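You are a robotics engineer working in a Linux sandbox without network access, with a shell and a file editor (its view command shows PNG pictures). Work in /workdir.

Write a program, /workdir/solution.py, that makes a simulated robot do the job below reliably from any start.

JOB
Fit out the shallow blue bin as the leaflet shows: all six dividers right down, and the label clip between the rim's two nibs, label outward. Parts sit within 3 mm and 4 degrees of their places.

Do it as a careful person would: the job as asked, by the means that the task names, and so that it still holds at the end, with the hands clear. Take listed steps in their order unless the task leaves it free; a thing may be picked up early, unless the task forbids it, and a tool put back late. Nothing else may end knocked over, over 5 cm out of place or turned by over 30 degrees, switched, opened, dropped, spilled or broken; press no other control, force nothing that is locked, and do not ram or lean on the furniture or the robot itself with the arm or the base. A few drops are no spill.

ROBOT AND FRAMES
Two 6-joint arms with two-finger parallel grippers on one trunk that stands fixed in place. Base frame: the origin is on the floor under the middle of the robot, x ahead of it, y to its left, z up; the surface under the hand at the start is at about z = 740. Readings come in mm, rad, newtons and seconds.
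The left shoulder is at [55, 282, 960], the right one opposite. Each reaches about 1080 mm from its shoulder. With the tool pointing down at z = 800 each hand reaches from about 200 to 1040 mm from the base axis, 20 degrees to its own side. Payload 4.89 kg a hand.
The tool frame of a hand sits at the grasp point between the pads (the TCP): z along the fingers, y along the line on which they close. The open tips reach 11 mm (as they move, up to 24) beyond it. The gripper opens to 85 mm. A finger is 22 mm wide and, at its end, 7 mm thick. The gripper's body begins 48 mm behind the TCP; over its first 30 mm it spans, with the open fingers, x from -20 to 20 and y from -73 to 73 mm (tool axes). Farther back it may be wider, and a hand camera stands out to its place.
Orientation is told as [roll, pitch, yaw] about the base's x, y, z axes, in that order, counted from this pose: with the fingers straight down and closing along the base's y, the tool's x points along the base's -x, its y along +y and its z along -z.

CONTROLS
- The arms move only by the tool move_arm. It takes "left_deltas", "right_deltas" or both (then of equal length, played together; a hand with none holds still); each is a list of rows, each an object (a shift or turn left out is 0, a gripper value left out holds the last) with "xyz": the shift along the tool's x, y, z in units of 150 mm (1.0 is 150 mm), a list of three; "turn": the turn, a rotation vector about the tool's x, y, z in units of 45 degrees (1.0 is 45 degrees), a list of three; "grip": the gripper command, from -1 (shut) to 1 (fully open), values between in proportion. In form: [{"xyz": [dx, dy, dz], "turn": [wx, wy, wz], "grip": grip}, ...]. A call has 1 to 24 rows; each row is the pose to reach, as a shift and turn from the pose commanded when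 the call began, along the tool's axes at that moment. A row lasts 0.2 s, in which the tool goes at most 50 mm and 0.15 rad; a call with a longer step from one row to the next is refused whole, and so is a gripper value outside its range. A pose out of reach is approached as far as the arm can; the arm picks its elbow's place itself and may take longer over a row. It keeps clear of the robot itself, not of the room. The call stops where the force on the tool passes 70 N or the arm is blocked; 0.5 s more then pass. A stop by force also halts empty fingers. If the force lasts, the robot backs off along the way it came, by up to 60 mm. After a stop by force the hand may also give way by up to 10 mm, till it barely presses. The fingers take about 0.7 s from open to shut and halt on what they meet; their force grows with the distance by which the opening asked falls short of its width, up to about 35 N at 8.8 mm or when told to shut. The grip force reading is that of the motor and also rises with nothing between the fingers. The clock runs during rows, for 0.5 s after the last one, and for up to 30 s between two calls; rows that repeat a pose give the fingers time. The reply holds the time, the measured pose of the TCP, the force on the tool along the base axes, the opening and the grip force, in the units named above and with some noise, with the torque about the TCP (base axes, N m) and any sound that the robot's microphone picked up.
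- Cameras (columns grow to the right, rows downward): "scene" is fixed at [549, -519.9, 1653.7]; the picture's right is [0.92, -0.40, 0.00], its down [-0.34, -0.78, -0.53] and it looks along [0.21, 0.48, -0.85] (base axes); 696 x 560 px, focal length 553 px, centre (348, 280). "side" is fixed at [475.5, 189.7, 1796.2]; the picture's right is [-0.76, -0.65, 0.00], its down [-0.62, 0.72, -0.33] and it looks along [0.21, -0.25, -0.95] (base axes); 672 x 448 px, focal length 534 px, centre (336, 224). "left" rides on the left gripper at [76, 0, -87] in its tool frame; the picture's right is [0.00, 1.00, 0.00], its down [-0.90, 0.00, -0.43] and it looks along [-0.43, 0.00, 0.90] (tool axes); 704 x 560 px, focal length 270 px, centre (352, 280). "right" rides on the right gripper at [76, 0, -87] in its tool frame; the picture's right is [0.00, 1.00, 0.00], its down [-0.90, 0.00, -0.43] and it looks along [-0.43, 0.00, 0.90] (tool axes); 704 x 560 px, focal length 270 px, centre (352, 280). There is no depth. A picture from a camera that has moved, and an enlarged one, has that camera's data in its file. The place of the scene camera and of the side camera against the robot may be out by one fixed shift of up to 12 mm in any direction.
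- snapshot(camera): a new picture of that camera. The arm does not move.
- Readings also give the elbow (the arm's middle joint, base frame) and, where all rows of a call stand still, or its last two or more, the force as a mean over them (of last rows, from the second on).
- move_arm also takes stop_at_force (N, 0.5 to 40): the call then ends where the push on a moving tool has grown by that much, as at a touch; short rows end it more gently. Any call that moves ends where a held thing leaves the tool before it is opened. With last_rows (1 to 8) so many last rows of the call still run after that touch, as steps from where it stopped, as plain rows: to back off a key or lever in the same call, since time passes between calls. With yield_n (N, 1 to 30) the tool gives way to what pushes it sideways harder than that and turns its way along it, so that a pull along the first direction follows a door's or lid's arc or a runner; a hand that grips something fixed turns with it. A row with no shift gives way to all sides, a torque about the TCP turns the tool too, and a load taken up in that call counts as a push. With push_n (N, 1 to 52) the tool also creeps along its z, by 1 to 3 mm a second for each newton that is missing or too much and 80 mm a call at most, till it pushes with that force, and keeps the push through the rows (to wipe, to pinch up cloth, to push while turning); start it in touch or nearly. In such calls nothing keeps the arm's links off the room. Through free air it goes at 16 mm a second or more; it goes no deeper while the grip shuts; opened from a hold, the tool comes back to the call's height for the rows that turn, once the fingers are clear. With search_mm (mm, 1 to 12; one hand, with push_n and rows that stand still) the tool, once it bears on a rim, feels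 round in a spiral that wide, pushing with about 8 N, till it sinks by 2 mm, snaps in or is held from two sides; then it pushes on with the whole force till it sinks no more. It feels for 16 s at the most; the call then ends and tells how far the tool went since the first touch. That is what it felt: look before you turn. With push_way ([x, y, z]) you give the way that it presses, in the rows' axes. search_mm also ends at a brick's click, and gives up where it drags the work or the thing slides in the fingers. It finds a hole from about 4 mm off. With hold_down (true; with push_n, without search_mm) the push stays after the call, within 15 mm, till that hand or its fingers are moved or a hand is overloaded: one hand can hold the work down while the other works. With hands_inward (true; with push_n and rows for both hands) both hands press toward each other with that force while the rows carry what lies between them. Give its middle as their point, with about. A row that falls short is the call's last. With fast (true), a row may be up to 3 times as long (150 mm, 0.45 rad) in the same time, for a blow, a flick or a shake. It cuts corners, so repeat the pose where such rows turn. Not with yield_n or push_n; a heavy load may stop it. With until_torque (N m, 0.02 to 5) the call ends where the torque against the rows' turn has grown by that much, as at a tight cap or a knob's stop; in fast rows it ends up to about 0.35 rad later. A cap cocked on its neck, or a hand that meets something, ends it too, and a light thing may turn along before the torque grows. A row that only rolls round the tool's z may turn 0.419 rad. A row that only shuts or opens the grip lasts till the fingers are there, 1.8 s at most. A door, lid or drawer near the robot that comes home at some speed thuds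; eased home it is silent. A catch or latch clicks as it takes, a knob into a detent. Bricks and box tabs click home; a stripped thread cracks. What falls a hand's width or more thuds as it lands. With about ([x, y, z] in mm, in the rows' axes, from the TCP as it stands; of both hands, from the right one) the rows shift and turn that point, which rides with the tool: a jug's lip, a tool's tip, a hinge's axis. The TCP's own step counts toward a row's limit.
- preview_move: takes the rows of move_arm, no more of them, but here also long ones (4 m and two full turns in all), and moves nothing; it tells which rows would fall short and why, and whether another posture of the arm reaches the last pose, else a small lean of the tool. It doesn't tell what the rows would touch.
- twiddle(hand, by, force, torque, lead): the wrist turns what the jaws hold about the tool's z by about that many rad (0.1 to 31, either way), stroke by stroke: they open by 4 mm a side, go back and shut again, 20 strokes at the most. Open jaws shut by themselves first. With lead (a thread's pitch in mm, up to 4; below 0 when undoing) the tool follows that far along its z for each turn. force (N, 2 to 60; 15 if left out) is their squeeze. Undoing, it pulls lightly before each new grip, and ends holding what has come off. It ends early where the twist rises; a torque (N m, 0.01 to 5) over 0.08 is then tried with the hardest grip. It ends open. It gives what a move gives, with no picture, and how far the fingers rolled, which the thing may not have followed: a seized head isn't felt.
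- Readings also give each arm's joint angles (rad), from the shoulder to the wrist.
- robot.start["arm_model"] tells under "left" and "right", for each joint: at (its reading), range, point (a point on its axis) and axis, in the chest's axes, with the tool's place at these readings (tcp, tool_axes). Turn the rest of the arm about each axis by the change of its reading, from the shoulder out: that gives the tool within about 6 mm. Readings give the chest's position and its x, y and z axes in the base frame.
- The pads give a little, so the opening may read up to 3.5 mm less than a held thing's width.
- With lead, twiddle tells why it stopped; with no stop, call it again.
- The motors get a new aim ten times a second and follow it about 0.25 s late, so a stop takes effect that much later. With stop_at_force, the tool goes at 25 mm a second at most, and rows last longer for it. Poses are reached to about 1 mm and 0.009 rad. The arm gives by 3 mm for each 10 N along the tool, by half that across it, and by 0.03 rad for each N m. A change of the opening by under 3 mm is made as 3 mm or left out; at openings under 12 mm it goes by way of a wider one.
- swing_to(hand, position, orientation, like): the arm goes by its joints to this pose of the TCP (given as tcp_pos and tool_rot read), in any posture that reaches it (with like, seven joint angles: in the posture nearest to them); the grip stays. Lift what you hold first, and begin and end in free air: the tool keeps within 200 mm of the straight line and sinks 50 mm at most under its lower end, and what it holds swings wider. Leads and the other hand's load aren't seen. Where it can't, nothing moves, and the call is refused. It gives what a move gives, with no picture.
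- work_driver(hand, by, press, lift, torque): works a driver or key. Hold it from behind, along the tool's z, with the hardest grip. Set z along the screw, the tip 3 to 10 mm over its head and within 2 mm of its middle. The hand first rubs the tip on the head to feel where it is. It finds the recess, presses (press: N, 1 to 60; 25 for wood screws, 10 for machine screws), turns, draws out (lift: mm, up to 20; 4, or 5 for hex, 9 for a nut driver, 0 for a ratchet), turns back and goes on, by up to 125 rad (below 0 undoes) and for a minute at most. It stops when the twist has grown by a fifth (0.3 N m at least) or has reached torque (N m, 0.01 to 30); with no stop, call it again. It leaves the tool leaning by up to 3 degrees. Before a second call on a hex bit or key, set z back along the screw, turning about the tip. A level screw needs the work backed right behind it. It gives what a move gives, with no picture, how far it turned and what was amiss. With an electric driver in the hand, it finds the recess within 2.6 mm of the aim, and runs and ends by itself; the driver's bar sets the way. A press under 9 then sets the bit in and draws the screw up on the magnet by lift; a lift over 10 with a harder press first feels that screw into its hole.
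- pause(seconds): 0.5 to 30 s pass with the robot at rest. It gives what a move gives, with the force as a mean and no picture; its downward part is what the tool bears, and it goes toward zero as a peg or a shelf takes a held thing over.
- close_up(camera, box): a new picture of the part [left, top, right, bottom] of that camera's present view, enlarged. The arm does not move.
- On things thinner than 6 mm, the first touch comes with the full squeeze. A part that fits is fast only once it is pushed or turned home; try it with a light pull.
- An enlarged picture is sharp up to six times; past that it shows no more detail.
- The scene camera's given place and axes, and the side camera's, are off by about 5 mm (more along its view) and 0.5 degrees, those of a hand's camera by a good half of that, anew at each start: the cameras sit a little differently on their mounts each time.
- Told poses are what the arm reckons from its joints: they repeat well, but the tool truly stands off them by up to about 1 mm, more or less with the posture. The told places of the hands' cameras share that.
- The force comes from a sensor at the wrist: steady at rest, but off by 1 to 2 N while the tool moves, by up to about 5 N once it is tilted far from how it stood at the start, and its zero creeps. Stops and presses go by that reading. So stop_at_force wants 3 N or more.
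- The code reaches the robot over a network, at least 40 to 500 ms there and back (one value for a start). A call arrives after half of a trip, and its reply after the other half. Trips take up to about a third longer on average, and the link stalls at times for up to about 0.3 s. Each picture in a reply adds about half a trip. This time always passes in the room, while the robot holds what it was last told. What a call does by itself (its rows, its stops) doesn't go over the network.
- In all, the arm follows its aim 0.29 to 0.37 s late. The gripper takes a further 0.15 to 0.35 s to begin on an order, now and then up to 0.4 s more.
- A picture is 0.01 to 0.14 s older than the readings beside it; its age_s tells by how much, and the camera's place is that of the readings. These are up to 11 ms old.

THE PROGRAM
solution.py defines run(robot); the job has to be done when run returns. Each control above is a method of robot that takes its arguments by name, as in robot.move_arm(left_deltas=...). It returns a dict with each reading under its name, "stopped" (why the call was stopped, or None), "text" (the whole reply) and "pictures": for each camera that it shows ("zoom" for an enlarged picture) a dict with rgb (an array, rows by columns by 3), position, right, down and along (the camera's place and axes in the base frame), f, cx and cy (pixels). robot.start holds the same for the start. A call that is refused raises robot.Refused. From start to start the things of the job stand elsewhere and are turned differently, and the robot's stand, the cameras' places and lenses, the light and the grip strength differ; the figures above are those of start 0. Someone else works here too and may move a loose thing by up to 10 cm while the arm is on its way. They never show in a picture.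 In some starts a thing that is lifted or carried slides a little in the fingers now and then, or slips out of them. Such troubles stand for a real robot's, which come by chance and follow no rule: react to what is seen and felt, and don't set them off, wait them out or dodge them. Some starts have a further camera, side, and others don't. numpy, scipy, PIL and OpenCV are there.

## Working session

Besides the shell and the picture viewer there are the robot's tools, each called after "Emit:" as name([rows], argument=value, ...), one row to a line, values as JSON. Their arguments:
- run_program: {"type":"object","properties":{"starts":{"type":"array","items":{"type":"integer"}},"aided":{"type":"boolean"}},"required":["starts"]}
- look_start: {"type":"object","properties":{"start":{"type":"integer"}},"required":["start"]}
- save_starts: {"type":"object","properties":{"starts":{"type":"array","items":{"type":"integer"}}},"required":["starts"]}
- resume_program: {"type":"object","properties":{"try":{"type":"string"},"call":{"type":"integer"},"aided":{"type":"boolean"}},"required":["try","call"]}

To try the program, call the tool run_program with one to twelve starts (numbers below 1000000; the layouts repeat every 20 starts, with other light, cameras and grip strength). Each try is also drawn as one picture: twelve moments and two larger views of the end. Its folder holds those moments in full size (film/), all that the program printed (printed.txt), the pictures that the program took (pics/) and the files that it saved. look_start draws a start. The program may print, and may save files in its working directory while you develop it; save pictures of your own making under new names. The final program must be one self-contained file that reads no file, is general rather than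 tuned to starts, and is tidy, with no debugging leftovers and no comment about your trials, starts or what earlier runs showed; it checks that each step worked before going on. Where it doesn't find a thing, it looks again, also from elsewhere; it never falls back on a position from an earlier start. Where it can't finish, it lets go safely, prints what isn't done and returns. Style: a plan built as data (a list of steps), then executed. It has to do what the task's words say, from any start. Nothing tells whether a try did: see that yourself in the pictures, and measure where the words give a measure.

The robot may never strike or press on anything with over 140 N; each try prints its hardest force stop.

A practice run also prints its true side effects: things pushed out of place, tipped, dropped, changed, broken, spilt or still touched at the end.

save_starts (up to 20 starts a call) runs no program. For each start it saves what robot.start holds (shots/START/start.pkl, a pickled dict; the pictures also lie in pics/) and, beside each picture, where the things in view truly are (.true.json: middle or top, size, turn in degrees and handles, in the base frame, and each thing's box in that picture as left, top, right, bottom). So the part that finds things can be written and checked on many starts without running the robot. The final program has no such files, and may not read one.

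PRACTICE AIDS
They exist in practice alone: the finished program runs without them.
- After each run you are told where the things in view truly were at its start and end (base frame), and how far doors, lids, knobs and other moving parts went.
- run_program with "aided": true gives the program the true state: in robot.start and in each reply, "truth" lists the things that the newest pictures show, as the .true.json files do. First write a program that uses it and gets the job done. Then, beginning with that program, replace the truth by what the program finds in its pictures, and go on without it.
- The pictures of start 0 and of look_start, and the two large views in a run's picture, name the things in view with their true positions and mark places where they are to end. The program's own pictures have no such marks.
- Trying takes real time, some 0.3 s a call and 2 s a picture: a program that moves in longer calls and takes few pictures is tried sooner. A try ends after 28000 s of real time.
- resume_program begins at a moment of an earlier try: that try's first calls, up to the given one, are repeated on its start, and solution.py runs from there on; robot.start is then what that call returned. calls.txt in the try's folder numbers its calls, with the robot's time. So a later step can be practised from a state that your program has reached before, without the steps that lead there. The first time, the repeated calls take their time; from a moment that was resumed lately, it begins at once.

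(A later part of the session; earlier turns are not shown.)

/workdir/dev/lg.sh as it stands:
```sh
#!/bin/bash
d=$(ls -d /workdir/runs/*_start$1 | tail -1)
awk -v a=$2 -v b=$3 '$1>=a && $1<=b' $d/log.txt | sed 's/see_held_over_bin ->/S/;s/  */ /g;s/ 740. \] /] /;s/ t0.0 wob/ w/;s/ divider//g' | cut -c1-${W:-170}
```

```bash
cd /workdir && tail -5 runs/012_start51/printed.txt; tail -3 runs/012_start51/calls.txt; ls runs/012_start51/film; dev/lg.sh 51 60 160 | cut -c1-200 | head -90
```

```text
337 774.5 s move_arm
338 774.8 s snapshot
339 779.6 s move_arm
00_0s.png
01_23s.png
02_66s.png
03_89s.png
04_127s.png
05_189s.png
06_237s.png
07_332s.png
08_419s.png
09_521s.png
10_718s.png
11_780s.png
 63 has_pivoted -> False rel [ 0.4 -30.7 86.9] y179.8 t0.3 0.96/1.00
 64 > left [873.7 160.7 796.7] F [0. 0. 0.2] the force on the tool change
 65 > left [874.1 160.5 796.6] F [-3.5 0.7 14.4] push 
 66 release long[874.2 160.2 773.7] y-58.6 t0.2
 68 slide_bin -> False of 0 shift [0. 0. 0.] y0.0 t0.0
 68 grasp_thing (long[1055.3 189.7 779.2] y86.9 t151.2, left, G([ 2.1 0. -22.1] z[-0.17, 0.0, 0.98] w3 o23 c0.01))
 75 ## fit long 2: the long did not come between the fingers
 75 find_parts (long)
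 82 find_dividers -> (long[1066.9 121.7 768. ] y87.4 t28.5) 0.96/1.00 0.50/0.99 0.54/1.00
 82 slide_bin -> False of 0 shift [0. 0. 0.] y0.0 t0.0
 82 grasp_thing (long[1066.9 121.7 768. ] y87.4 t28.5, left, G([117.8 0. 40.5] z[-0.34, 0.0, -0.94] w3 o23 c1.54))
 89 ## fit long 2: the long did not come between the fingers
 89 find_parts (long)
 95 find_dividers -> (long[1140. 77.6 851.7] y85.3 t44.1) 0.97/1.00 0.55/1.00 0.61/0.00
 95 slide_bin -> False of 0 shift [0. 0. 0.] y0.0 t0.0
 95 ## fit long 2: the long lies where no hand can grip it
 95 find_parts (long)
101 find_dividers -> () 0.51/0.85
108 find_dividers -> () 0.39/0.96
114 find_dividers -> (long[795.8 482.5 770. ] y-8.4 t0.0) 0.79/1.00 0.78/1.00
114 slide_bin -> False of 0 shift [0. 0. 0.] y0.0 t0.0
114 grasp_thing (long[795.8 482.5 770. ] y-8.4 t0.0, left, G([ 0. 0. 22.2] z[0.0, 0.0, -1.0] w3 o23 c-0.03))
119 take_hold -> opening 2.7 off [ 0.2 -0.5 -0.2] F [0.2 0.5 0.6]
120 line_up (left, long 2, [ 0. 30.7 34. ] y180.0 t0.0)
121 > left [799.3 422.7 894.4] F [0.2 0.1 0.1] the held thing left the tool
121 ## fit long 2: the long slipped out of the fingers
121 find_parts (long)
127 find_dividers -> (long[796.8 482.5 770. ] y-7.8 t0.0) 0.88/1.00 0.83/1.00 0.83/1.00
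127 slide_bin -> False of 0 shift [0. 0. 0.] y0.0 t0.0
127 grasp_thing (long[796.8 482.5 770. ] y-7.8 t0.0, left, G([ 0. 0. 22.2] z[0.0, 0.0, -1.0] w3 o23 c-0.03))
132 take_hold -> opening 2.7 off [-0. -0.4 -0.3] F [0.2 0.2 0.2]
133 line_up (left, long 2, [ 0. 30.7 34. ] y180.0 t0.0)
134 > left [800.2 424. 895.2] F [ 0.2 0.7 -0.2] the held thing left the tool
134 ## fit long 2: the long slipped out of the fingers
134 find_parts (long)
140 find_dividers -> (long[798. 484. 770.] y-7.6 t0.0) 0.88/1.00 0.85/0.99 0.85/0.99
140 slide_bin -> False of 0 shift [0. 0. 0.] y0.0 t0.0
140 grasp_thing (long[798. 484. 770.] y-7.6 t0.0, left, G([ 0. 0. 22.2] z[0.0, 0.0, -1.0] w3 o23 c-0.03))
145 take_hold -> opening 2.7 off [-0.2 -0. -1. ] F [0.3 0.4 0.3]
146 line_up (left, long 2, [ 0. 30.7 34. ] y180.0 t0.0)
147 > left [806.8 342.9 894.8] F [0.5 0.4 0. ] the held thing left the tool
147 ## fit long 2: the long slipped out of the fingers
147 find_parts (long)
154 find_dividers -> (long[795.6 394.7 762.4] y156.7 t88.8) 0.90/1.00 0.89/1.00 0.90/1.00
154 slide_bin -> False of 0 shift [0. 0. 0.] y0.0 t0.0
154 grasp_thing (long[795.6 394.7 762.4] y156.7 t88.8, left, G([ 0. -9.1 0. ] z[-0.0, 1.0, 0.0] w60 o72 c0.35))
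159 take_hold -> opening 60.1 off [ 0.4 -0.8 -0.4] F [0.5 0.2 0.2]
160 hand_over (left, long 2)
160 choose_handover -> (G([133.2 0. 0. ] z[-1.0, 0.0, -0.0] w3 o23 c-0.03), [767. 384.8 945.1] y-115.0 t90.0) 
```

View /workdir/runs/012_start51/film.png

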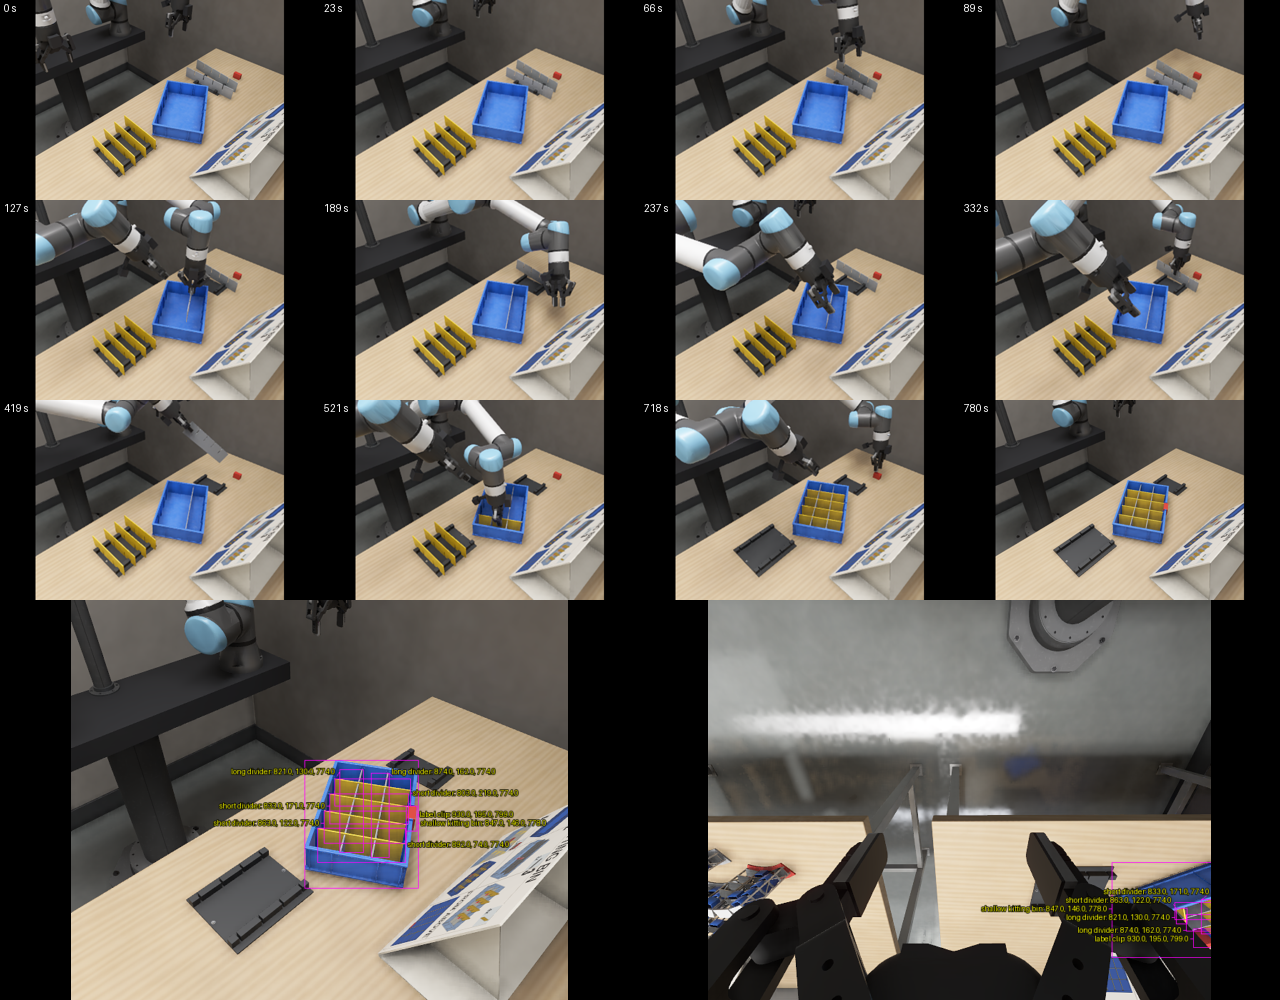

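```bash
cd /workdir && dev/lg.sh 51 0 60 | cut -c1-260 | head -50; cat src/g_finding.py
```

```text
 4 find_standing -> bin[841.4 150.3] y121.6 t0.0 0.75/0.99
 4 find_standing -> leaflet[1068.8 150.2] y-3.7 t0.0 0.89/0.96
 18 find_standing -> bin[845.3 144.4] y121.5 t0.0 0.81/1.00
 18 face_nibs -> bin[846.7 145.1] y121.5 t0.0[array([ 1.2, 0.7, -2. ]), array([2.2, 0.5, 3.4])] wob [0.3 0.3 0.2 0.2 0.2 0.4]
 18 find_standing -> leaflet[1074.3 137.4] y-2.8 t0.0 0.78/1.00
 18 find_dividers -> (long[809.3 392.3 775.4] y-179.8 t0.5, long[1026.3 94. 799.5] y87.2 t142.4) 0.78/1.00 0.55/0.96 0.78/1.00 0.55/0.97
 18 find_dividers -> (long[809.1 392.8 774.9] y0.1 t0.3, long[1039.5 132.1 781.8] y88.2 t143.4) 0.77/1.00 0.45/0.97 0.77/1.00 0.45/1.00
 18 find_dividers -> (short[810.2 -74.9 774.1] y-0.1 t0.7, short[ 810. -124.7 774.6] y0.3 t0.6, short[ 810.3 -175.7 770. ] y0.8 t0.0) 0.82/0.97 0.78/1.00 0.90/1.00 0.75/0
 18 find_dividers -> () 0.33/0.41
 24 find_dividers -> (short[810. -74.6 774. ] y-179.9 t0.0, short[ 810. -124.9 774.3] y0.1 t0.1, short[ 810.2 -175.1 774.3] y-179.9 t0.1, short[ 810. -224.9 770. ] y180.0
 24 find_standing -> short[ 811.9 -148.3] y-179.8 t0.0 0.65/1.00
 31 find_dividers -> (long[809.5 392.9 774.3] y0.1 t0.2, long[1055.3 189.7 779.2] y86.9 t151.2) 0.96/1.00 0.76/1.00 0.46/1.00 0.76/1.00 0.49/0.99
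 31 find_standing -> long[809.5 420.] y0.1 t0.0 0.69/1.00
 48 find_clip -> label[876.4 581.5 756.8] y-179.7 t0.1 0.78/0.89
 48 slide_bin -> False of 0 shift [0. 0. 0.] y0.0 t0.0
 48 grasp_thing (long[809.5 392.9 774.3] y0.1 t0.2, left, G([ 0. 0. 22.2] z[0.0, 0.0, -1.0] w3 o23 c-0.03))
 53 take_hold -> opening 2.7 off [-0.2 -0.7 -0. ] F [ 0.1 -0.2 0.3]
 54 line_up (left, long 1, [ 0. -30.7 34. ] y180.0 t0.0)
 58 S [-0.3 -0.1 22.9] p-0.1 r-0.1 rel [ 1.3 -30.3 131.7] y179.8 t0.4 bin [846.8 144.2] y121.5 w [0.6 0.3] 0.96/1.00 0.89/0.95
# ---------------------------------------------------------------- finding things

IN_PINCH = np.array([20, 0.5, 20, 0.006, 0.3, 0.003])


def find_bin(bench):
    """A first, rough place for the bin and the leaflet, from all cameras."""
    views = [bench.photograph(name) for name in bench.cameras]
    bench.bin = find_standing(BIN, views, [], 700 * X, 700, bench.rng, gate=10)
    bench.leaflet = bench.bin and find_standing(LEAFLET, views, [bench.bin], bench.bin.centre, 700, bench.rng, gate=10)
    if not bench.leaflet:
        for arm in bench.arms:
            arm.follow(arm.route([raised(arm.home, 100) @ pose(turn=bench.rng.uniform(-0.3, 0.3, 3))], 45))
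        raise Trouble("the bin and the leaflet are not both in sight")


def calibrate(bench):
    """Learns from the bin, seen from several sides, how the hands' cameras truly sit; notes where the parts seem to be."""
    for arm in bench.arms:
        bench.cameras[arm.side].correction = np.eye(4)
    surveys = [bench.survey(arm, bench.bin.centre + 55 * Z) for arm in bench.arms]
    views = sum(surveys, [])
    bench.bin = find_standing(BIN, views, [], bench.bin.centre, 200, bench.rng, gate=4) or bench.bin
    adjust({bench.bin: ON_TABLE}, views, (10, 7, 5, 3, 2, 1.5, 1, 0.7, 0.7), calibrate=True)
    if min(judge(BIN, bench.bin.pose[None], [view])[1][0] for view in views) < 0.4:
        raise Trouble("the pictures of the bin do not agree")
    face_nibs(bench, views)
    bench.leaflet = find_standing(LEAFLET, views, [bench.bin], bench.leaflet.centre, 130, bench.rng, gate=2) or bench.leaflet
    low, high = bench.bin.centre - (500, 700, 4), bench.bin.centre + (400, 700, 120)
    for shape in (LONG, SHORT):
        seen = [find_dividers(shape, bench.missing(shape), views, low, high, bench.things(), bench.rng) for views in surveys]
        if any(seen):
            bench.last_seen[shape] = Thing(shape, pose(np.median([part.centre for part in sum(seen, [])], 0)))


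def face_nibs(bench, views):
    """Turns the bin's frame so that the nibs are on its -y wall."""
    hide(views, bench.things(bench.bin))
    ways = bench.bin.pose @ turned(Z, (0, np.pi))
    contrasts = np.array([nib_contrast(way, views) for way in ways])
    if not contrasts.max() > 1.5 * contrasts.min():
        raise Trouble("the nibs do not show")
    bench.bin.pose = ways[np.argmax(contrasts)]


def track_bin(bench, views):
    """Brings the bin's pose up to date, wherever it has been moved."""
    others = bench.things(bench.bin, *SEATS) + [arm.held for arm in bench.arms if arm.held]
    hide(views, others)
    seen, outline, _ = search(BIN, scatter(bench.bin.pose[None], 100, ON_TABLE / 8, bench.rng), views, ON_TABLE, bench.rng, 2)
    if outline < 0.75:
        seen = find_standing(BIN, views, others, bench.bin.centre, 200, bench.rng, gate=2)
    if not seen:
        raise Lost(bench.bin, "does not show")
    turn = np.pi * (abs(wrap(yaw_of(seen.pose) - yaw_of(bench.bin.pose))) > np.pi / 2)
    bench.bin.pose = seen.pose @ turned(Z, turn)
    adjust({bench.bin: ON_TABLE}, views)


def look_at_bin(bench):
    views = bench.survey(bench.watchers(bench.bin.centre)[0], bench.bin.centre + 55 * Z)
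    track_bin(bench, views)
    bench.last_seen.pop(BIN, None)
    return views


def likely_spots(bench, shape):
    """Places to look for a part, the likeliest first."""
    if shape in bench.last_seen:
        yield bench.last_seen[shape].centre
    if shape is CLIP:
        for arm in bench.arms:
            bench.park(arm)
        views = [bench.photograph(name) for name in bench.cameras]
        hide(views, [bench.leaflet, Thing(LEAFLET, bench.leaflet.pose @ pose(-20 * X))])
        yield from red_spots(views, bench.bin.centre - (500, 750, 0), bench.bin.centre + (400, 750, 110))[:1]
    for shift in ((0, 300), (0, -300), (-60, 0), (-100, 500), (-100, -500), (150, 350), (150, -350), (-150, 200), (-150, -200)):
        yield bench.bin.centre + (*shift, 0)


def look_for_dividers(bench, shape, spot, views):
    low, high = spot - (280, 280, 34), spot + (280, 280, 120)
    bench.loose = [part for part in bench.loose if part.shape is not shape or length(part.centre - spot) > 160]
    bench.loose += find_dividers(shape, bench.missing(shape), views, low, high, bench.things(), bench.rng)
    if shape not in bench.racks and bench.parts(shape):
        rack = find_standing(RACKS[shape], views, bench.things(), spot, 220, bench.rng, gate=1.5)
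        bench.racks.update({shape: rack} if rack else {})


def look_for_clip(bench, arm, spot, views):
    hide(views, bench.things())
    spots = red_spots(views, spot - (350, 350, 30), spot + (350, 350, 80))
    spots = spots[bench.leaflet.gap(np.c_[spots, np.zeros(len(spots))][:, None]) > 0]
    close_ups = []
    for elevation in (55 * DEG, 75 * DEG) if len(spots) else ():
        bench.last_seen[CLIP] = Thing(CLIP, pose(spots[0]))
        close_ups += bench.survey(arm, spots[0], elevation=elevation, distance=240, radius=60)
        hide(close_ups, bench.things())
        closer = red_spots(close_ups, spots[0] - 70, spots[0] + 70)
        clip = len(closer) and find_clip(closer[0], close_ups, bench.rng)
        if clip:
            bench.loose.append(Thing(CLIP, at_rest(clip)))
            return


def find_parts(bench, shape, enough=None):
    """Looks, from one place after another, till so many parts of a shape are known; all of them if not told."""
    enough = len(bench.open_seats(shape)) if enough is None else enough
    tries = ((np.r_[spot[:2], TABLE + 30], arm) for rank, spot in enumerate(likely_spots(bench, shape))
             for arm in bench.watchers(spot)[:1 + (rank < 2)])
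    for spot, arm in tries:
        with suppress(NoViewpoint):
            views = bench.survey(arm, spot)
            if length(spot - bench.bin.centre) < 300:
                track_bin(bench, views)
            if shape is CLIP:
                look_for_clip(bench, arm, spot, views)
            else:
                look_for_dividers(bench, shape, spot, views)
        if len(bench.parts(shape)) >= enough:
            break
    bench.last_seen.pop(shape, None)


def take_stock(bench, needed):
    """Looks for whatever has been lost from sight; one part of the needed shape has to turn up."""
    if BIN in bench.last_seen:
        look_at_bin(bench)
    for shape in (LONG, SHORT, CLIP):
        if shape in bench.last_seen or (shape is needed and not bench.parts(shape)):
            find_parts(bench, shape, enough=int(shape is needed))
    if not bench.parts(needed):
        raise Trouble(f"no {needed.name} is to be found")


def still_there(bench, arm, part):
    view = bench.photograph(arm.side)
    view.hide_behind(bench.things(part))
    poses = scatter(part.pose[None], 150, (2, 2, 2, 0.03, 0.005, 0.005), bench.rng)
    return judge(part.shape, best_of(part.shape, poses, [view], 2, 1), [view], 2)[1][0] > 0.3


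def shows_in_place(bench, seat, views):
    """Whether the top of a seated part covers the bin's blue where it should."""
    hide(views, bench.things(seat))
    points = carry(bench.bin.pose @ seat.places[0], grid(np.linspace(-0.85, 0.85, 24), [0], [1]) * seat.shape.boxes[0, 1])
    seen = []
    for view in views:
        pixels, depth = view.project(points)
        seen += list(view.at(view.classes, pixels[view.shows(pixels, depth)]))
    return sum(colour != BLUE for colour in seen) > 0.7 * len(seen)


def pads_of(arm):
    return arm.pose @ pose((tip_reach(arm.opening) - PAD_CENTRE) * Z)


def has_pivoted(bench, arm, views):
    """Whether the held part has plainly turned between the pads, as it does when one end is caught."""
    hide(views, bench.things())
    angles = np.arange(-10, 10.1, 0.5) * DEG
    scores = judge(arm.held.shape, pads_of(arm) @ turned(Y, angles) @ inverse(pads_of(arm)) @ arm.held.pose, views, 1.5)[0]
    return scores.max() > scores[np.abs(angles) < 1.7 * DEG].max() + 5


def squared(held_at):
    """A pinched part's pose in the tool frame, with its faces flat on the pads."""
    normal = held_at[:3, 1] * np.sign(held_at[1, 1])
    flat = pose(held_at[:3, 3] * (1, 0, 1)) @ swing(normal, Y) @ pose(-held_at[:3, 3])
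    return flat @ held_at


def see_held(bench, arm, views):
    """Finds how the part truly sits in the fingers."""
    part, pads, pinched = arm.held, pads_of(arm), abs(arm.held_at[1, 1]) > 0.95
    play = np.array([4, 0.3, 3, 0 if pinched else 0.08, 0.06, 0])
    slides = np.concatenate([scatter(pads[None], 300, scale * play, bench.rng) for scale in (1, 3, 6)])
    hide(views, bench.things())
    seen, outline, _ = search(part.shape, slides @ inverse(pads) @ arm.pose @ arm.held_at, views, LOOSE, bench.rng,
                              gate=1.2, lookalikes=False)
    if outline < 0.35:
        raise Trouble(f"the {part.shape.name} does not show well in the hand")
    arm.held_at = inverse(arm.pose) @ seen.pose
    if pinched:
        arm.held_at = squared(arm.held_at)
    part.pose = arm.pose @ arm.held_at


def see_held_over_bin(bench, arm, views):
    """Measures the held part and the bin in the same pictures, so that errors of the cameras cancel."""
    see_held(bench, arm, views)
    hide(views, bench.things(bench.bin))
    adjust({bench.bin: ON_TABLE, arm.held: IN_PINCH}, views)
    if arm.held.shape is CLIP and label_lead(arm.held, views) < -0.5:
        arm.held.pose = arm.held.pose @ turned(Z, np.pi)
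    arm.hold(arm.held)
```

```bash
cd /workdir && cat src/d_vision.py
```

```text
# ---------------------------------------------------------------- pictures

DIRECTIONS = 12


def told_pose(picture):
    axes = np.transpose([picture["right"], picture["down"], picture["along"]])
    return pose(picture["position"], Rotation.from_matrix(axes).as_rotvec())


class Camera:
    """What is learned about a camera as its pictures come in."""

    def __init__(self, picture, arm=None):
        self.arm, self.focus, self.size = arm, picture["f"], np.array(picture["rgb"].shape[1::-1])
        self.mount = inverse(arm.pose) @ told_pose(picture) if arm else told_pose(picture)
        self.correction = np.eye(4)  # from the told pose to the true one
        self.glare = 0  # the share of its latest pictures that was over-exposed
        self.wood = np.array([[38, 0.25, 20]])  # samples of the table's hue, saturation and chroma

    def box_around(self, target, radius):
        """The part of the present view that shows a ball."""
        seen = carry(inverse(self.arm.pose @ self.mount if self.arm else self.mount), target[None])[0]
        size = self.size * np.clip(2 * radius * self.focus / seen[2] / self.size[1], 1 / 6, 1)
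        corner = np.clip(seen[:2] * self.focus / seen[2] + (self.size - size) / 2, 0, self.size - size)
        return np.r_[corner, corner + size].tolist()

    def classify(self, rgb):
        """A colour class for each pixel. Yellow and grey are told from the wood by how this camera shows it."""
        smooth = cv2.GaussianBlur(rgb, (0, 0), 0.8).astype(np.float32) / 255
        hue, saturation, value = cv2.split(cv2.cvtColor(smooth, cv2.COLOR_RGB2HSV))
        light, a, b = cv2.split(cv2.cvtColor(smooth, cv2.COLOR_RGB2Lab))
        chroma = np.hypot(a, b)
        warm = (hue > 15) & (hue < 70)
        yellow = warm & (hue > 36) & ((b > 40) | ((saturation > 0.7) & (b > 14)))
        plain = warm & ~yellow & (chroma > 9) & (light > 40) & (value < 0.98)
        self.wood = np.r_[self.wood, np.c_[hue[plain], saturation[plain], chroma[plain]][::400]]
        wood_hue, wood_saturation, wood_chroma = np.median(self.wood, 0)
        classes = (GREY + GLARE * (light > 96) + BLUE * ((b < -5) & (light > 60))).astype(np.uint8)
        self.glare += (np.mean(light > 96) - self.glare) / 4
        classes[warm & (chroma > 0.62 * wood_chroma)] = WOOD
        yellow |= warm & (hue > wood_hue + 7) & (chroma > 1.45 * wood_chroma)
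        yellow |= warm & (hue > 35) & (saturation > 0.1 + 1.5 * wood_saturation) & (b > 14)
        classes[yellow] = YELLOW
        classes[(hue > 195) & (hue < 255) & (saturation > 0.28) & (b < -9)] = BLUE
        classes[(hue > 170) & (hue < 225) & (saturation > 0.12) & (value > 0.96)] = BLUE
        classes[((hue < 16) | (hue > 335)) & (saturation > 0.33) & (a > 9)] = RED
        return classes


def find_edges(rgb):
    """Edge pixels as (column, row), their exact places and their normals."""
    smooth = cv2.GaussianBlur(rgb.astype(np.float32), (0, 0), 0.8)
    red, green, blue = cv2.split(smooth)
    layers = cv2.merge([(red + green + blue) / 3, (red - green) * 0.7, ((red + green) / 2 - blue) * 0.7])
    dx, dy = cv2.Sobel(layers, -1, 1, 0), cv2.Sobel(layers, -1, 0, 1)
    xx, xy, yy = dot(dx, dx), dot(dx, dy), dot(dy, dy)
    angle = np.arctan2(2 * xy, xx - yy) / 2
    strength = np.sqrt((xx + yy + np.hypot(xx - yy, 2 * xy)) / 2)
    nx, ny = np.cos(angle), np.sin(angle)
    floor = max(2.2 * float(np.median(strength[::4, ::4])), 12)
    thin = cv2.Canny((strength * nx).astype(np.int16), (strength * ny).astype(np.int16), floor, 1.6 * floor, L2gradient=True)
    rows, columns = np.add(np.nonzero(thin[3:-3, 3:-3]), 3)
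    pixels, normals = np.c_[columns, rows], np.c_[nx[rows, columns], ny[rows, columns]]
    sideways = (np.abs(normals[:, 0]) > np.abs(normals[:, 1])).astype(int)
    profile = np.array([strength[rows + k * (1 - sideways), columns + k * sideways] for k in range(-3, 4)])
    before, peak, after = profile[2:5]
    shift = np.clip((after - before) / np.maximum(2 * (2 * peak - before - after), 1e-3), -0.7, 0.7)
    exact = pixels + 0.5 + shift[:, None] * np.c_[sideways, 1 - sideways]
    sharp = profile.min(0) < 0.55 * peak
    return pixels[sharp], exact[sharp], normals[sharp]


class View:
    """A picture, with where it was taken from and what hides parts of it."""

    def __init__(self, camera, picture, robot_balls):
        self.camera, self.rgb = camera, np.ascontiguousarray(picture["rgb"])
        self.told, self.wobble = told_pose(picture), np.eye(4)
        self.focus, self.middle = picture["f"], np.array([picture["cx"], picture["cy"]])
        self.size = np.array(self.rgb.shape[1::-1])
        self.classes = camera.classify(self.rgb)
        self.edges = find_edges(self.rgb)
        self.robot_depth = self.draw_robot(robot_balls)
        self.hide_behind([])

    @property
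    def pose(self):
        return self.told @ self.camera.correction @ self.wobble

    def pixels(self, seen):
        return seen[..., :2] * (self.focus / np.maximum(seen[..., 2:], 1)) + self.middle

    def project(self, points):
        seen = carry(inverse(self.pose), points)
        return self.pixels(seen), seen[..., 2]

    def at(self, image, pixels):
        scale = image.shape[1] / self.size[0]
        columns = np.clip(pixels[..., 0] * scale, 0, image.shape[1] - 1).astype(int)
        rows = np.clip(pixels[..., 1] * scale, 0, image.shape[0] - 1).astype(int)
        return image[rows, columns]

    def shows(self, pixels, depth):
        inside = (np.abs(pixels[..., 0] - self.size[0] / 2) < self.size[0] / 2 - 4) & (
            np.abs(pixels[..., 1] - self.size[1] / 2) < self.size[1] / 2 - 4)
        return inside & (depth > 20) & (depth < self.at(self.depth, pixels) - 1.5)

    def rays(self, stride):
        rows, columns = np.mgrid[stride / 2:self.size[1]:stride, stride / 2:self.size[0]:stride]
        return np.dstack([(columns - self.middle[0]) / self.focus, (rows - self.middle[1]) / self.focus,
                          np.ones_like(rows)]).astype(np.float32)

    def draw_robot(self, balls):
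        rays = unit(self.rays(4))
        depth = np.full(rays.shape[:2], 1e5, np.float32)
        for centre, radius in zip(carry(inverse(self.pose), balls[:, :3]), balls[:, 3] + 3):
            if length(centre) > radius + 25 and centre[2] > 0:
                covered = rays @ unit(centre).astype(np.float32) > np.sqrt(1 - (radius / length(centre)) ** 2)
                depth[covered] = np.minimum(depth[covered], centre[2] - radius)
        return cv2.resize(depth, tuple((self.size // 2).tolist()), interpolation=cv2.INTER_NEAREST)

    def hide_behind(self, things, claimed=None):
        """Notes how far one sees before these things or the robot are met, and blanks the outlines of a colour."""
        depth = np.full(self.robot_depth.shape, 1e5, np.float32)
        owner = np.zeros(depth.shape, np.uint8)
        rays = self.rays(2)
        for number, thing in enumerate(things, 1):
            eye = (inverse(thing.pose) @ self.pose).astype(np.float32)
            for box in thing.shape.boxes.astype(np.float32):
                corners = self.project(carry(thing.pose, grid(*box.T)))[0] / 2
                left, top = np.maximum(corners.min(0), 0).astype(int)
                right, bottom = np.maximum(corners.max(0) + 2, 0).astype(int)
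                window = np.s_[top:bottom, left:right]
                enter, leave = 0, 1e5
                for axis in range(3):
                    slope = rays[window] @ eye[axis, :3] + 1e-9
                    one, two = (box[0, axis] - eye[axis, 3]) / slope, (box[1, axis] - eye[axis, 3]) / slope
                    enter, leave = np.maximum(enter, np.minimum(one, two)), np.minimum(leave, np.maximum(one, two))
                hit = (enter < leave) & (enter < depth[window])
                depth[window][hit] = enter[hit]
                owner[window][hit] = number * (thing.shape.colour == claimed)
        depth[cv2.morphologyEx(owner, cv2.MORPH_GRADIENT, np.ones((3, 3))) > 0] = 0
        self.depth = np.minimum(depth, self.robot_depth)

    def evidence(self, colour, points):
        """1 where a point shows the colour, -1 where it shows another, 0 where it is hidden or in the glare."""
        pixels, depth = self.project(points)
        mask = cv2.dilate(self.classes & colour, np.ones((3, 3)))
        return np.where(self.at(mask, pixels), 1, (self.at(self.classes, pixels) & GLARE > 0) - 1) * self.shows(pixels, depth)

    def lined_with(self, colour, side, steps=(1, 2, 3)):
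        """Which edge pixels have the colour on that side of them."""
        _, exact, across = self.edges
        beside = np.array([self.at(self.classes, exact - side * k * across) for k in steps])
        return (beside & colour).any(0)

    def lines(self, colour):
        """The straight edges of that colour, each as the two rays to its ends."""
        whole, exact, across = self.edges
        free = (self.lined_with(colour, 1) | self.lined_with(colour, -1)) & (self.at(self.depth, exact) > 120)
        whole, exact, across = whole[free], exact[free], across[free]
        sketch = np.zeros(self.classes.shape, np.uint8)
        sketch[whole[:, 1], whole[:, 0]] = 1
        seeds = cv2.HoughLinesP(sketch, 1, DEG, 14, minLineLength=16, maxLineGap=3)
        seeds = np.zeros((0, 2, 2)) if seeds is None else seeds.reshape(-1, 2, 2) + 0.5
        unused, found = np.ones(len(exact), bool), []
        for start, end in seeds[np.argsort(-length(seeds[:, 1] - seeds[:, 0]))]:
            middle, along = (start + end) / 2, unit(end - start)
            for _ in range(3):
                normal = np.array([-along[1], along[0]])
                near = np.nonzero((np.abs((exact - middle) @ normal) < 1.2) & (np.abs(across @ normal) > 0.92))[0]
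                near = near[np.argsort(exact[near] @ along)]
                runs = np.split(near, np.nonzero(np.diff(exact[near] @ along) > 0.045 * self.focus)[0] + 1)
                run = min(runs, key=lambda run: length(exact[run] - middle).min(initial=1e3))
                if unused[run].sum() < max(10, len(run) / 2):
                    break
                middle = exact[run].mean(0)
                along = np.linalg.eigh(np.cov(exact[run].T))[1][:, 1]
            else:
                unused[run] = False
                found.append(middle + np.outer((exact[run[[0, -1]]] - middle) @ along, along))
        return self.directions(np.reshape(found, (-1, 2, 2)))

    def directions(self, pixels):
        flat = (pixels - self.middle) / self.focus
        return unit(np.concatenate([flat, np.ones_like(flat[..., :1])], -1)) @ self.pose[:3, :3].T

    def on_level(self, rays, height):
        eye = self.pose[:3, 3]
        return eye + rays * (height - eye[2]) / np.minimum(rays[..., 2:], -1e-3)

    def nearest_edges(self, shape, pixels, normals):
        """The nearest edges that run about the same way and have the shape's colour behind the normal."""
        _, exact, across = self.edges
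        direction = np.round(heading_of(normals) * DIRECTIONS / (2 * np.pi)).astype(int)
        columns, rows = (np.clip(pixels[..., k], 0, self.size[k] - 1).astype(int) for k in (0, 1))
        nearest = edge_index(self, shape.colour, shape.bare)[rows, columns, direction % DIRECTIONS]
        return exact[nearest], across[nearest]


@lru_cache(maxsize=6)
def edge_index(view, colour, bare):
    """For each pixel and direction, the nearest edge pixel at which the colour ends in that direction."""
    whole, _, across = view.edges
    lined = {side: view.lined_with(colour, side) & ~(bare & view.lined_with(colour, -side, (3, 4))) for side in (-1, 1)}
    index = np.zeros(view.classes.shape + (DIRECTIONS,), np.min_scalar_type(len(whole)))
    for k, angle in enumerate(np.arange(DIRECTIONS) * 2 * np.pi / DIRECTIONS):
        agreement = across @ (np.cos(angle), np.sin(angle))
        chosen = np.nonzero((lined[1] & (agreement > 0.87)) | (lined[-1] & (agreement < -0.87)))[0]
        if len(chosen):
            blank = np.ones(view.classes.shape, np.uint8)
            blank[whole[chosen, 1], whole[chosen, 0]] = 0
            labels = cv2.distanceTransformWithLabels(blank, cv2.DIST_L2, 3, labelType=cv2.DIST_LABEL_PIXEL)[1]
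            index[..., k] = chosen[labels - 1]
    return index


# ---------------------------------------------------------------- fitting shapes to pictures

LOOSE = np.array([30, 30, 30, 0.4, 0.4, 0.4])
ON_TABLE = np.array([30, 30, 1e-3, 1e-6, 1e-6, 0.3])
MOUNT_PLAY = np.array([3, 3, 3, 0.006, 0.006, 0.006])
ARM_PLAY = np.array([0.3, 0.3, 0.3, 0.0006, 0.0006, 0.0006])


class Match:
    """How the edge samples of a shape, in each of some poses, lie against the edges in a view."""

    def __init__(self, view, shape, poses, gate, stride=1):
        self.places, directions, *faces = np.swapaxes(shape.edges[::stride], 0, 1)
        relative = inverse(view.pose) @ poses
        self.axes = relative[:, :3, :3]
        eye = inverse(relative)[:, :3, 3]
        one, two = (eye @ face.T - dot(face, self.places) for face in faces)
        self.seen = carry(relative, self.places)
        across = np.cross(self.seen, directions @ np.swapaxes(self.axes, 1, 2))[..., :2]
        outward = np.sign(one * dot(np.cross(*faces), directions))
        self.normals = unit(across) * outward[..., None]
        pixels = view.pixels(self.seen)
        facing = one * two < 0 if shape.bare else (one > 0) | (two > 0)
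        self.visible = facing & view.shows(pixels, self.seen[..., 2])
        self.outline = self.visible & (one * two < 0)
        self.scale = view.focus / np.maximum(self.seen[..., 2], 20)
        nearest, their_normals = view.nearest_edges(shape, pixels, self.normals)
        self.miss = dot(pixels - nearest, self.normals)
        distance = np.maximum(np.abs(self.miss), length(pixels - nearest) - 1) / (gate * self.scale + 1)
        parallel = np.abs(dot(their_normals, self.normals)) > (0.94 if gate < 3 else 0.8)
        self.support = np.maximum(1 - distance ** 2, 0) ** 2 * (parallel & self.visible)
        self.weight = self.support * np.where(self.outline, 1, 0.3) / (0.5 + 0.3 * self.scale) ** 2

    def pull(self):
        """How the miss changes as a sample moves along the camera's axes."""
        depthwise = -dot(self.normals, self.seen[..., :2]) / np.maximum(self.seen[..., 2], 20)
        return np.concatenate([self.normals, depthwise[..., None]], -1) * self.scale[..., None]

    def by_thing(self):
        pull = self.pull() @ self.axes
        return np.concatenate([pull, np.cross(self.places, pull)], -1)

    def by_camera(self):
        return -np.concatenate([self.pull(), np.cross(self.seen, self.pull())], -1)


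def refine(shape, poses, views, freedom, gates, stride=1):
    """Draws each pose toward the edges in the views, looking ever less far for them."""
    for gate in gates:
        normal, pulled = np.diag((gate / freedom) ** 2), 0
        for view in views:
            match = Match(view, shape, poses, gate, stride)
            slopes = match.by_thing()
            weighted = np.swapaxes(slopes * match.weight[..., None], 1, 2)
            normal, pulled = normal + weighted @ slopes, pulled - weighted @ match.miss[..., None]
        step = np.linalg.solve(normal, pulled)[..., 0]
        poses = poses @ pose(step[:, :3], step[:, 3:])
    return poses


def judge(shape, poses, views, gate=0.8, stride=1):
    """For each pose: a score, the share of its outline that is found, and the share of its skin in its colours."""
    found = outline = creases = right = wrong = 0
    for view in views:
        match = Match(view, shape, poses, gate, stride)
        found += (match.support * match.outline).sum(1)
        creases += (match.support * ~match.outline).sum(1)
        outline += match.outline.sum(1)
        evidence = view.evidence(shape.colour, carry(poses, shape.skin))
        right += (evidence > 0).sum(1)
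        wrong += (evidence < 0).sum(1)
    return stride * (found + 0.5 * creases - 0.3 * outline) - wrong, found / np.maximum(outline, 12), right / np.maximum(right + wrong, 1)


def adjust(freedoms, views, gates=(2, 1.5, 1, 0.7, 0.7), calibrate=False):
    """Fits things and the views' poses together; with calibrate, also how the cameras sit on their mounts."""
    unknowns = [(thing, "pose", freedom) for thing, freedom in freedoms.items()]
    unknowns += [(view, "wobble", ARM_PLAY * (1 if calibrate else 3)) for view in views]
    if calibrate:
        unknowns += [(camera, "correction", MOUNT_PLAY) for camera in {view.camera for view in views}]
    columns = {owner: 6 * k + np.arange(6) for k, (owner, _, _) in enumerate(unknowns)}
    stiffness = np.concatenate([freedom for _, _, freedom in unknowns]) ** -2.0
    rest = np.array([owner.pose if owner in freedoms else np.eye(4) for owner, _, _ in unknowns])
    for gate in gates:
        offsets = inverse(rest) @ np.array([getattr(owner, name) for owner, name, _ in unknowns])
        moved = np.c_[offsets[:, :3, 3], turn_of(offsets)].ravel()
        normal, pulled = np.diag(stiffness), -stiffness * moved
        for thing, view in product(freedoms, views):
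            match = Match(view, thing.shape, thing.pose[None], gate)
            slopes = np.zeros((len(thing.shape.edges), len(moved)))
            slopes[:, columns[thing]] = match.by_thing()[0]
            for owner in (view, view.camera):
                if owner in columns:
                    slopes[:, columns[owner]] = match.by_camera()[0]
            weighted = slopes.T * match.weight[0]
            normal, pulled = normal + weighted @ slopes, pulled - weighted @ match.miss[0]
        step = np.linalg.solve(normal, pulled)
        for owner, name, _ in unknowns:
            setattr(owner, name, getattr(owner, name) @ pose(*step[columns[owner]].reshape(2, 3)))


def edges_in_space(colour, views, low, high):
    """Straight edges within the bounds that two views may both show, as pairs of ends; the likeliest first."""
    lines = [view.lines(colour) for view in views]
    found, merits = [], []
    for one, two in combinations(range(len(views)), 2):
        eyes = views[one].pose[:3, 3], views[two].pose[:3, 3]
        rays = [bundle.reshape(-1, 2, 3) for bundle in np.broadcast_arrays(lines[one][:, None], lines[two][None])]
        planes = [unit(np.cross(bundle[:, 0], bundle[:, 1])) for bundle in rays]
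        along = np.cross(*planes)
        good, along = length(along) > 0.17, unit(along)
        spans = []
        for k in (0, 1):
            ranges = (planes[1 - k] @ (eyes[1 - k] - eyes[k]))[:, None] / (dot(rays[k], planes[1 - k][:, None]) + 1e-9)
            ends = eyes[k] + ranges[..., None] * rays[k]
            good &= (ranges > 60).all(1) & (ends[..., 2] > low[2]).all(1) & (ends[..., 2] < high[2]).all(1)
            spans.append(np.sort(dot(ends, along[:, None]), 1))
        foot = ends[:, 0] - dot(ends[:, 0], along)[:, None] * along
        least, most = np.minimum(*spans), np.maximum(*spans)
        shared, whole = least[:, 1] - most[:, 0], most[:, 1] - least[:, 0]
        ends = foot[:, None] + np.c_[least[:, 0], most[:, 1]][..., None] * along[:, None]
        good &= (shared > 20) & (whole < 300) & (ends.mean(1) > low).all(1) & (ends.mean(1) < high).all(1)
        found.append(ends[good])
        merits.append((np.abs(shared) ** 1.5 / np.sqrt(whole) * (1 - np.abs(along[:, 2])))[good])
    return np.concatenate(found)[np.argsort(-np.concatenate(merits))]


def divider_guesses(shape, edges):
    """Poses of a divider that has one of the edges as a long edge, from either end on and at any roll about it."""
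    half = shape.boxes[0, 1]
    along = unit(edges[:, 1] - edges[:, 0])
    aligned = turned(Z, heading_of(along)) @ turned(Y, -np.arcsin(along[:, 2]))
    middles = np.concatenate([pose(edges[:, 0] + half[0] * along) @ aligned, pose(edges[:, 1] - half[0] * along) @ aligned])
    return (middles[:, None] @ turned(X, np.arange(0, 360, 10) * DEG) @ pose(-half[2] * Z)).reshape(-1, 4, 4)


def standing_guesses(shape, views):
    """Poses of a shape that stands on the table and has one of its level sides on an edge in a view."""
    poses = []
    for view in views:
        rays = view.lines(shape.colour)
        for start, end in shape.sides:
            ends = view.on_level(rays, TABLE + start[2])
            share = length(ends[:, 1] - ends[:, 0]) / length(end - start)
            ends = ends[(share > 0.2) & (share < 1.15)]
            ends = np.concatenate([ends, ends[:, ::-1]])
            turn = turned(Z, heading_of(ends[:, 1] - ends[:, 0]) - heading_of(end - start))
            poses += [pose(ends[:, 0]) @ turn @ pose(-start), pose(ends[:, 1]) @ turn @ pose(-end)]
    return np.concatenate(poses)


def scatter(poses, copies, spread, rng):
    """The poses, and copies of them moved at random."""
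    noise = rng.normal(0, 1, (len(poses) * copies, 6)) * spread
    return np.concatenate([poses, np.repeat(poses, copies, 0) @ pose(noise[:, :3], noise[:, 3:])])


def best_of(shape, poses, views, gate, count, stride=1):
    scores = np.concatenate([judge(shape, poses[k:k + 500], views, gate, stride)[0] for k in range(0, len(poses), 500)])
    return poses[np.argsort(-scores)[:count]]


def search(shape, guesses, views, freedom, rng, gate=0.8, lookalikes=True):
    """The best fit that comes of the guesses, with the shares of its outline and skin that the views confirm."""
    variants = shape.lookalikes if lookalikes else np.eye(4)[None]
    poses = refine(shape, best_of(shape, guesses, views, gate + 4, 60, stride=3), views, freedom, (8, 5, 3, 2), stride=2)
    poses = (best_of(shape, poses, views, gate + 0.7, 4)[:, None] @ variants).reshape(-1, 4, 4)
    poses = refine(shape, poses, views, freedom, (5, 3, 2, 1.2))
    poses = scatter(best_of(shape, poses, views, gate + 0.4, 3), 20, freedom / 10, rng)
    poses = refine(shape, poses, views, freedom, (3, 2, 1.2, gate))
    poses = best_of(shape, best_of(shape, poses, views, gate, 1) @ variants, views, gate, 1)
    _, outline, skin = judge(shape, poses, views, gate)
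    return Thing(shape, poses[0]), outline[0], skin[0]


def hide(views, things, claimed=None):
    for view in views:
        view.hide_behind(things, claimed)


def can_rest(shape, poses, things, slack):
    """Whether a shape in these poses would touch the table or a thing without cutting into any."""
    balls = place_balls(poses, np.c_[shape.skin, np.zeros(len(shape.skin))])
    gaps = [balls[..., 2].min(-1) - TABLE] + [thing.gap(balls) for thing in things]
    return (np.min(gaps, 0) > -slack) & (np.min(gaps, 0) < 14 + slack)


def at_rest(part):
    """The pose of a part that was seen close to lying or standing on the table, made exact."""
    frame = part.pose
    normal = frame[:3, np.argmax(np.abs(frame[2, :3]))]
    corners = grid(*part.shape.boxes[0].T)
    if abs(normal[2]) > np.cos(2.5 * DEG) and np.sort(carry(frame, corners)[:, 2])[:4].mean() < TABLE + 2.5:
        frame = pose(part.centre) @ swing(normal * np.sign(normal[2]), Z) @ pose(-part.centre) @ frame
    gap = carry(frame, corners)[:, 2].min() - TABLE
    return raised(frame, -gap) if gap < 2.5 else frame


def find_dividers(shape, count, views, low, high, known, rng):
    """Up to so many dividers within the bounds, the plainest first."""
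    found = []
    while len(found) < count:
        hide(views, known + found, shape.colour)
        edges = edges_in_space(shape.colour, views, low, high)
        guesses = divider_guesses(shape, edges[length(edges[:, 1] - edges[:, 0]) < 2 * shape.boxes[0, 1, 0] + 15][:50])
        guesses = guesses[can_rest(shape, guesses, known + found, 3)]
        if not len(guesses):
            break
        divider, outline, skin = search(shape, guesses, views, LOOSE, rng)
        if outline < 0.45 or outline + skin < 1.4:
            break
        found.append(divider)
    for divider in found:
        hide(views, [thing for thing in known + found if thing is not divider])
        guesses = scatter(divider.pose[None], 60, (2, 2, 2, 0.1, 0.01, 0.01), rng)
        divider.pose = at_rest(search(shape, guesses, views, LOOSE, rng)[0])
    return found


def find_standing(shape, views, known, near, within, rng, gate=0.8):
    """A shape that stands on the table not far from a place, or None."""
    hide(views, known, shape.colour)
    guesses = standing_guesses(shape, views)
    guesses = guesses[length(guesses[:, :2, 3] - near[:2]) < within]
    guesses = guesses[sum((view.evidence(shape.colour, carry(guesses, shape.skin)) > 0).sum(1) for view in views) > 5]
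    if not len(guesses):
        return None
    thing, outline, skin = search(shape, guesses, views, ON_TABLE, rng, gate)
    return thing if outline > 0.35 and skin > 0.7 else None


def red_spots(views, low, high):
    """Places within the bounds where the views agree on something red, the best first."""
    spots = [np.zeros((0, 3))]
    for view in views:
        _, _, stats, middles = cv2.connectedComponentsWithStats(
            cv2.morphologyEx((view.classes == RED).astype(np.uint8), cv2.MORPH_CLOSE, np.ones((5, 5))))
        for height in TABLE + np.arange(10, 100, 6):
            places = view.on_level(view.directions(stats[1:, :2] + stats[1:, 2:4] / 2), height)
            pixels, depth = view.project(places)
            size = stats[1:, 2:4].max(1) * depth / view.focus
            spots.append(places[view.shows(pixels, depth) & (size > 12) & (size < 85)])
    spots = np.concatenate(spots)
    spots = spots[(spots > low).all(1) & (spots < high).all(1)]
    around = spots[:, None] + grid(*[(-12, 0, 12)] * 3)
    votes = -(spots[:, 2] - TABLE) / 300
    for view in views:
        evidence = view.evidence(RED, around)
        votes += np.minimum((evidence > 0).mean(1), 0.3) * 3 - 0.5 * (evidence < 0).mean(1)
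    return spots[np.argsort(-votes)][:(votes > 0.3).sum()]


def label_lead(clip, views):
    """How much less red the side that is taken for the label's is than the other one; about 0 if neither is seen."""
    lead = weight = 0
    for view, side in product(views, (-1, 1)):
        facing = side * unit(view.pose[:3, 3] - clip.centre) @ clip.pose[:3, 1]
        if facing > 0.15:
            pixels, depth = view.project(carry(clip.pose, grid(np.linspace(-13, 13, 7), [8.5 * side], (-7, -2, 2, 7))))
            red = view.at(view.classes, pixels[view.shows(pixels, depth)]) == RED
            lead += facing * side * (2 * red.sum() - len(red))
            weight += facing * len(red)
    return lead / (weight + 2)


def find_clip(spot, views, rng):
    """The clip near a spot, on whichever side it lies, or None."""
    rests = np.concatenate([turned(X, np.arange(0, 180, 30) * DEG), turned(Y, np.arange(30, 180, 30) * DEG)])
    guesses = (pose(spot) @ turned(Z, np.arange(0, 180, 10) * DEG)[:, None] @ rests).reshape(-1, 4, 4)
    guesses = refine(CLIP, scatter(guesses, 1, (3, 3, 3, 0.1, 0.1, 0.1), rng), views, LOOSE, (12, 8, 5), stride=3)
    clip, outline, skin = search(CLIP, guesses, views, LOOSE, rng, gate=1.2)
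    lead = label_lead(clip, views)
    if lead < 0:
        clip.pose = clip.pose @ HALF_TURNS[3]
    return clip if outline > 0.4 and skin > 0.6 and abs(lead) > 0.3 else None


def nib_contrast(place, views):
    """How much the rim's plain top is broken where a bin in this pose has its two nibs."""
    contrasts = []
    for view in views:
        strips = grid((-NIB_PLACE, NIB_PLACE), [0], [0])[:, None] + grid(np.arange(-12, 12, 0.5), (-97.5, -96, -94.5), [RIM_HEIGHT])
        pixels, depth = view.project(carry(place, strips))
        if view.shows(pixels, depth).all():
            shades = cv2.remap(view.rgb, pixels.astype(np.float32) - 0.5, None, cv2.INTER_LINEAR).reshape(2, -1, 9).mean(2)
            contrasts.append(np.abs(shades[:, 6:-6] - (shades[:, :-12] + shades[:, 12:]) / 2).max(1).min())
    return np.mean(contrasts) if contrasts else np.nan
```

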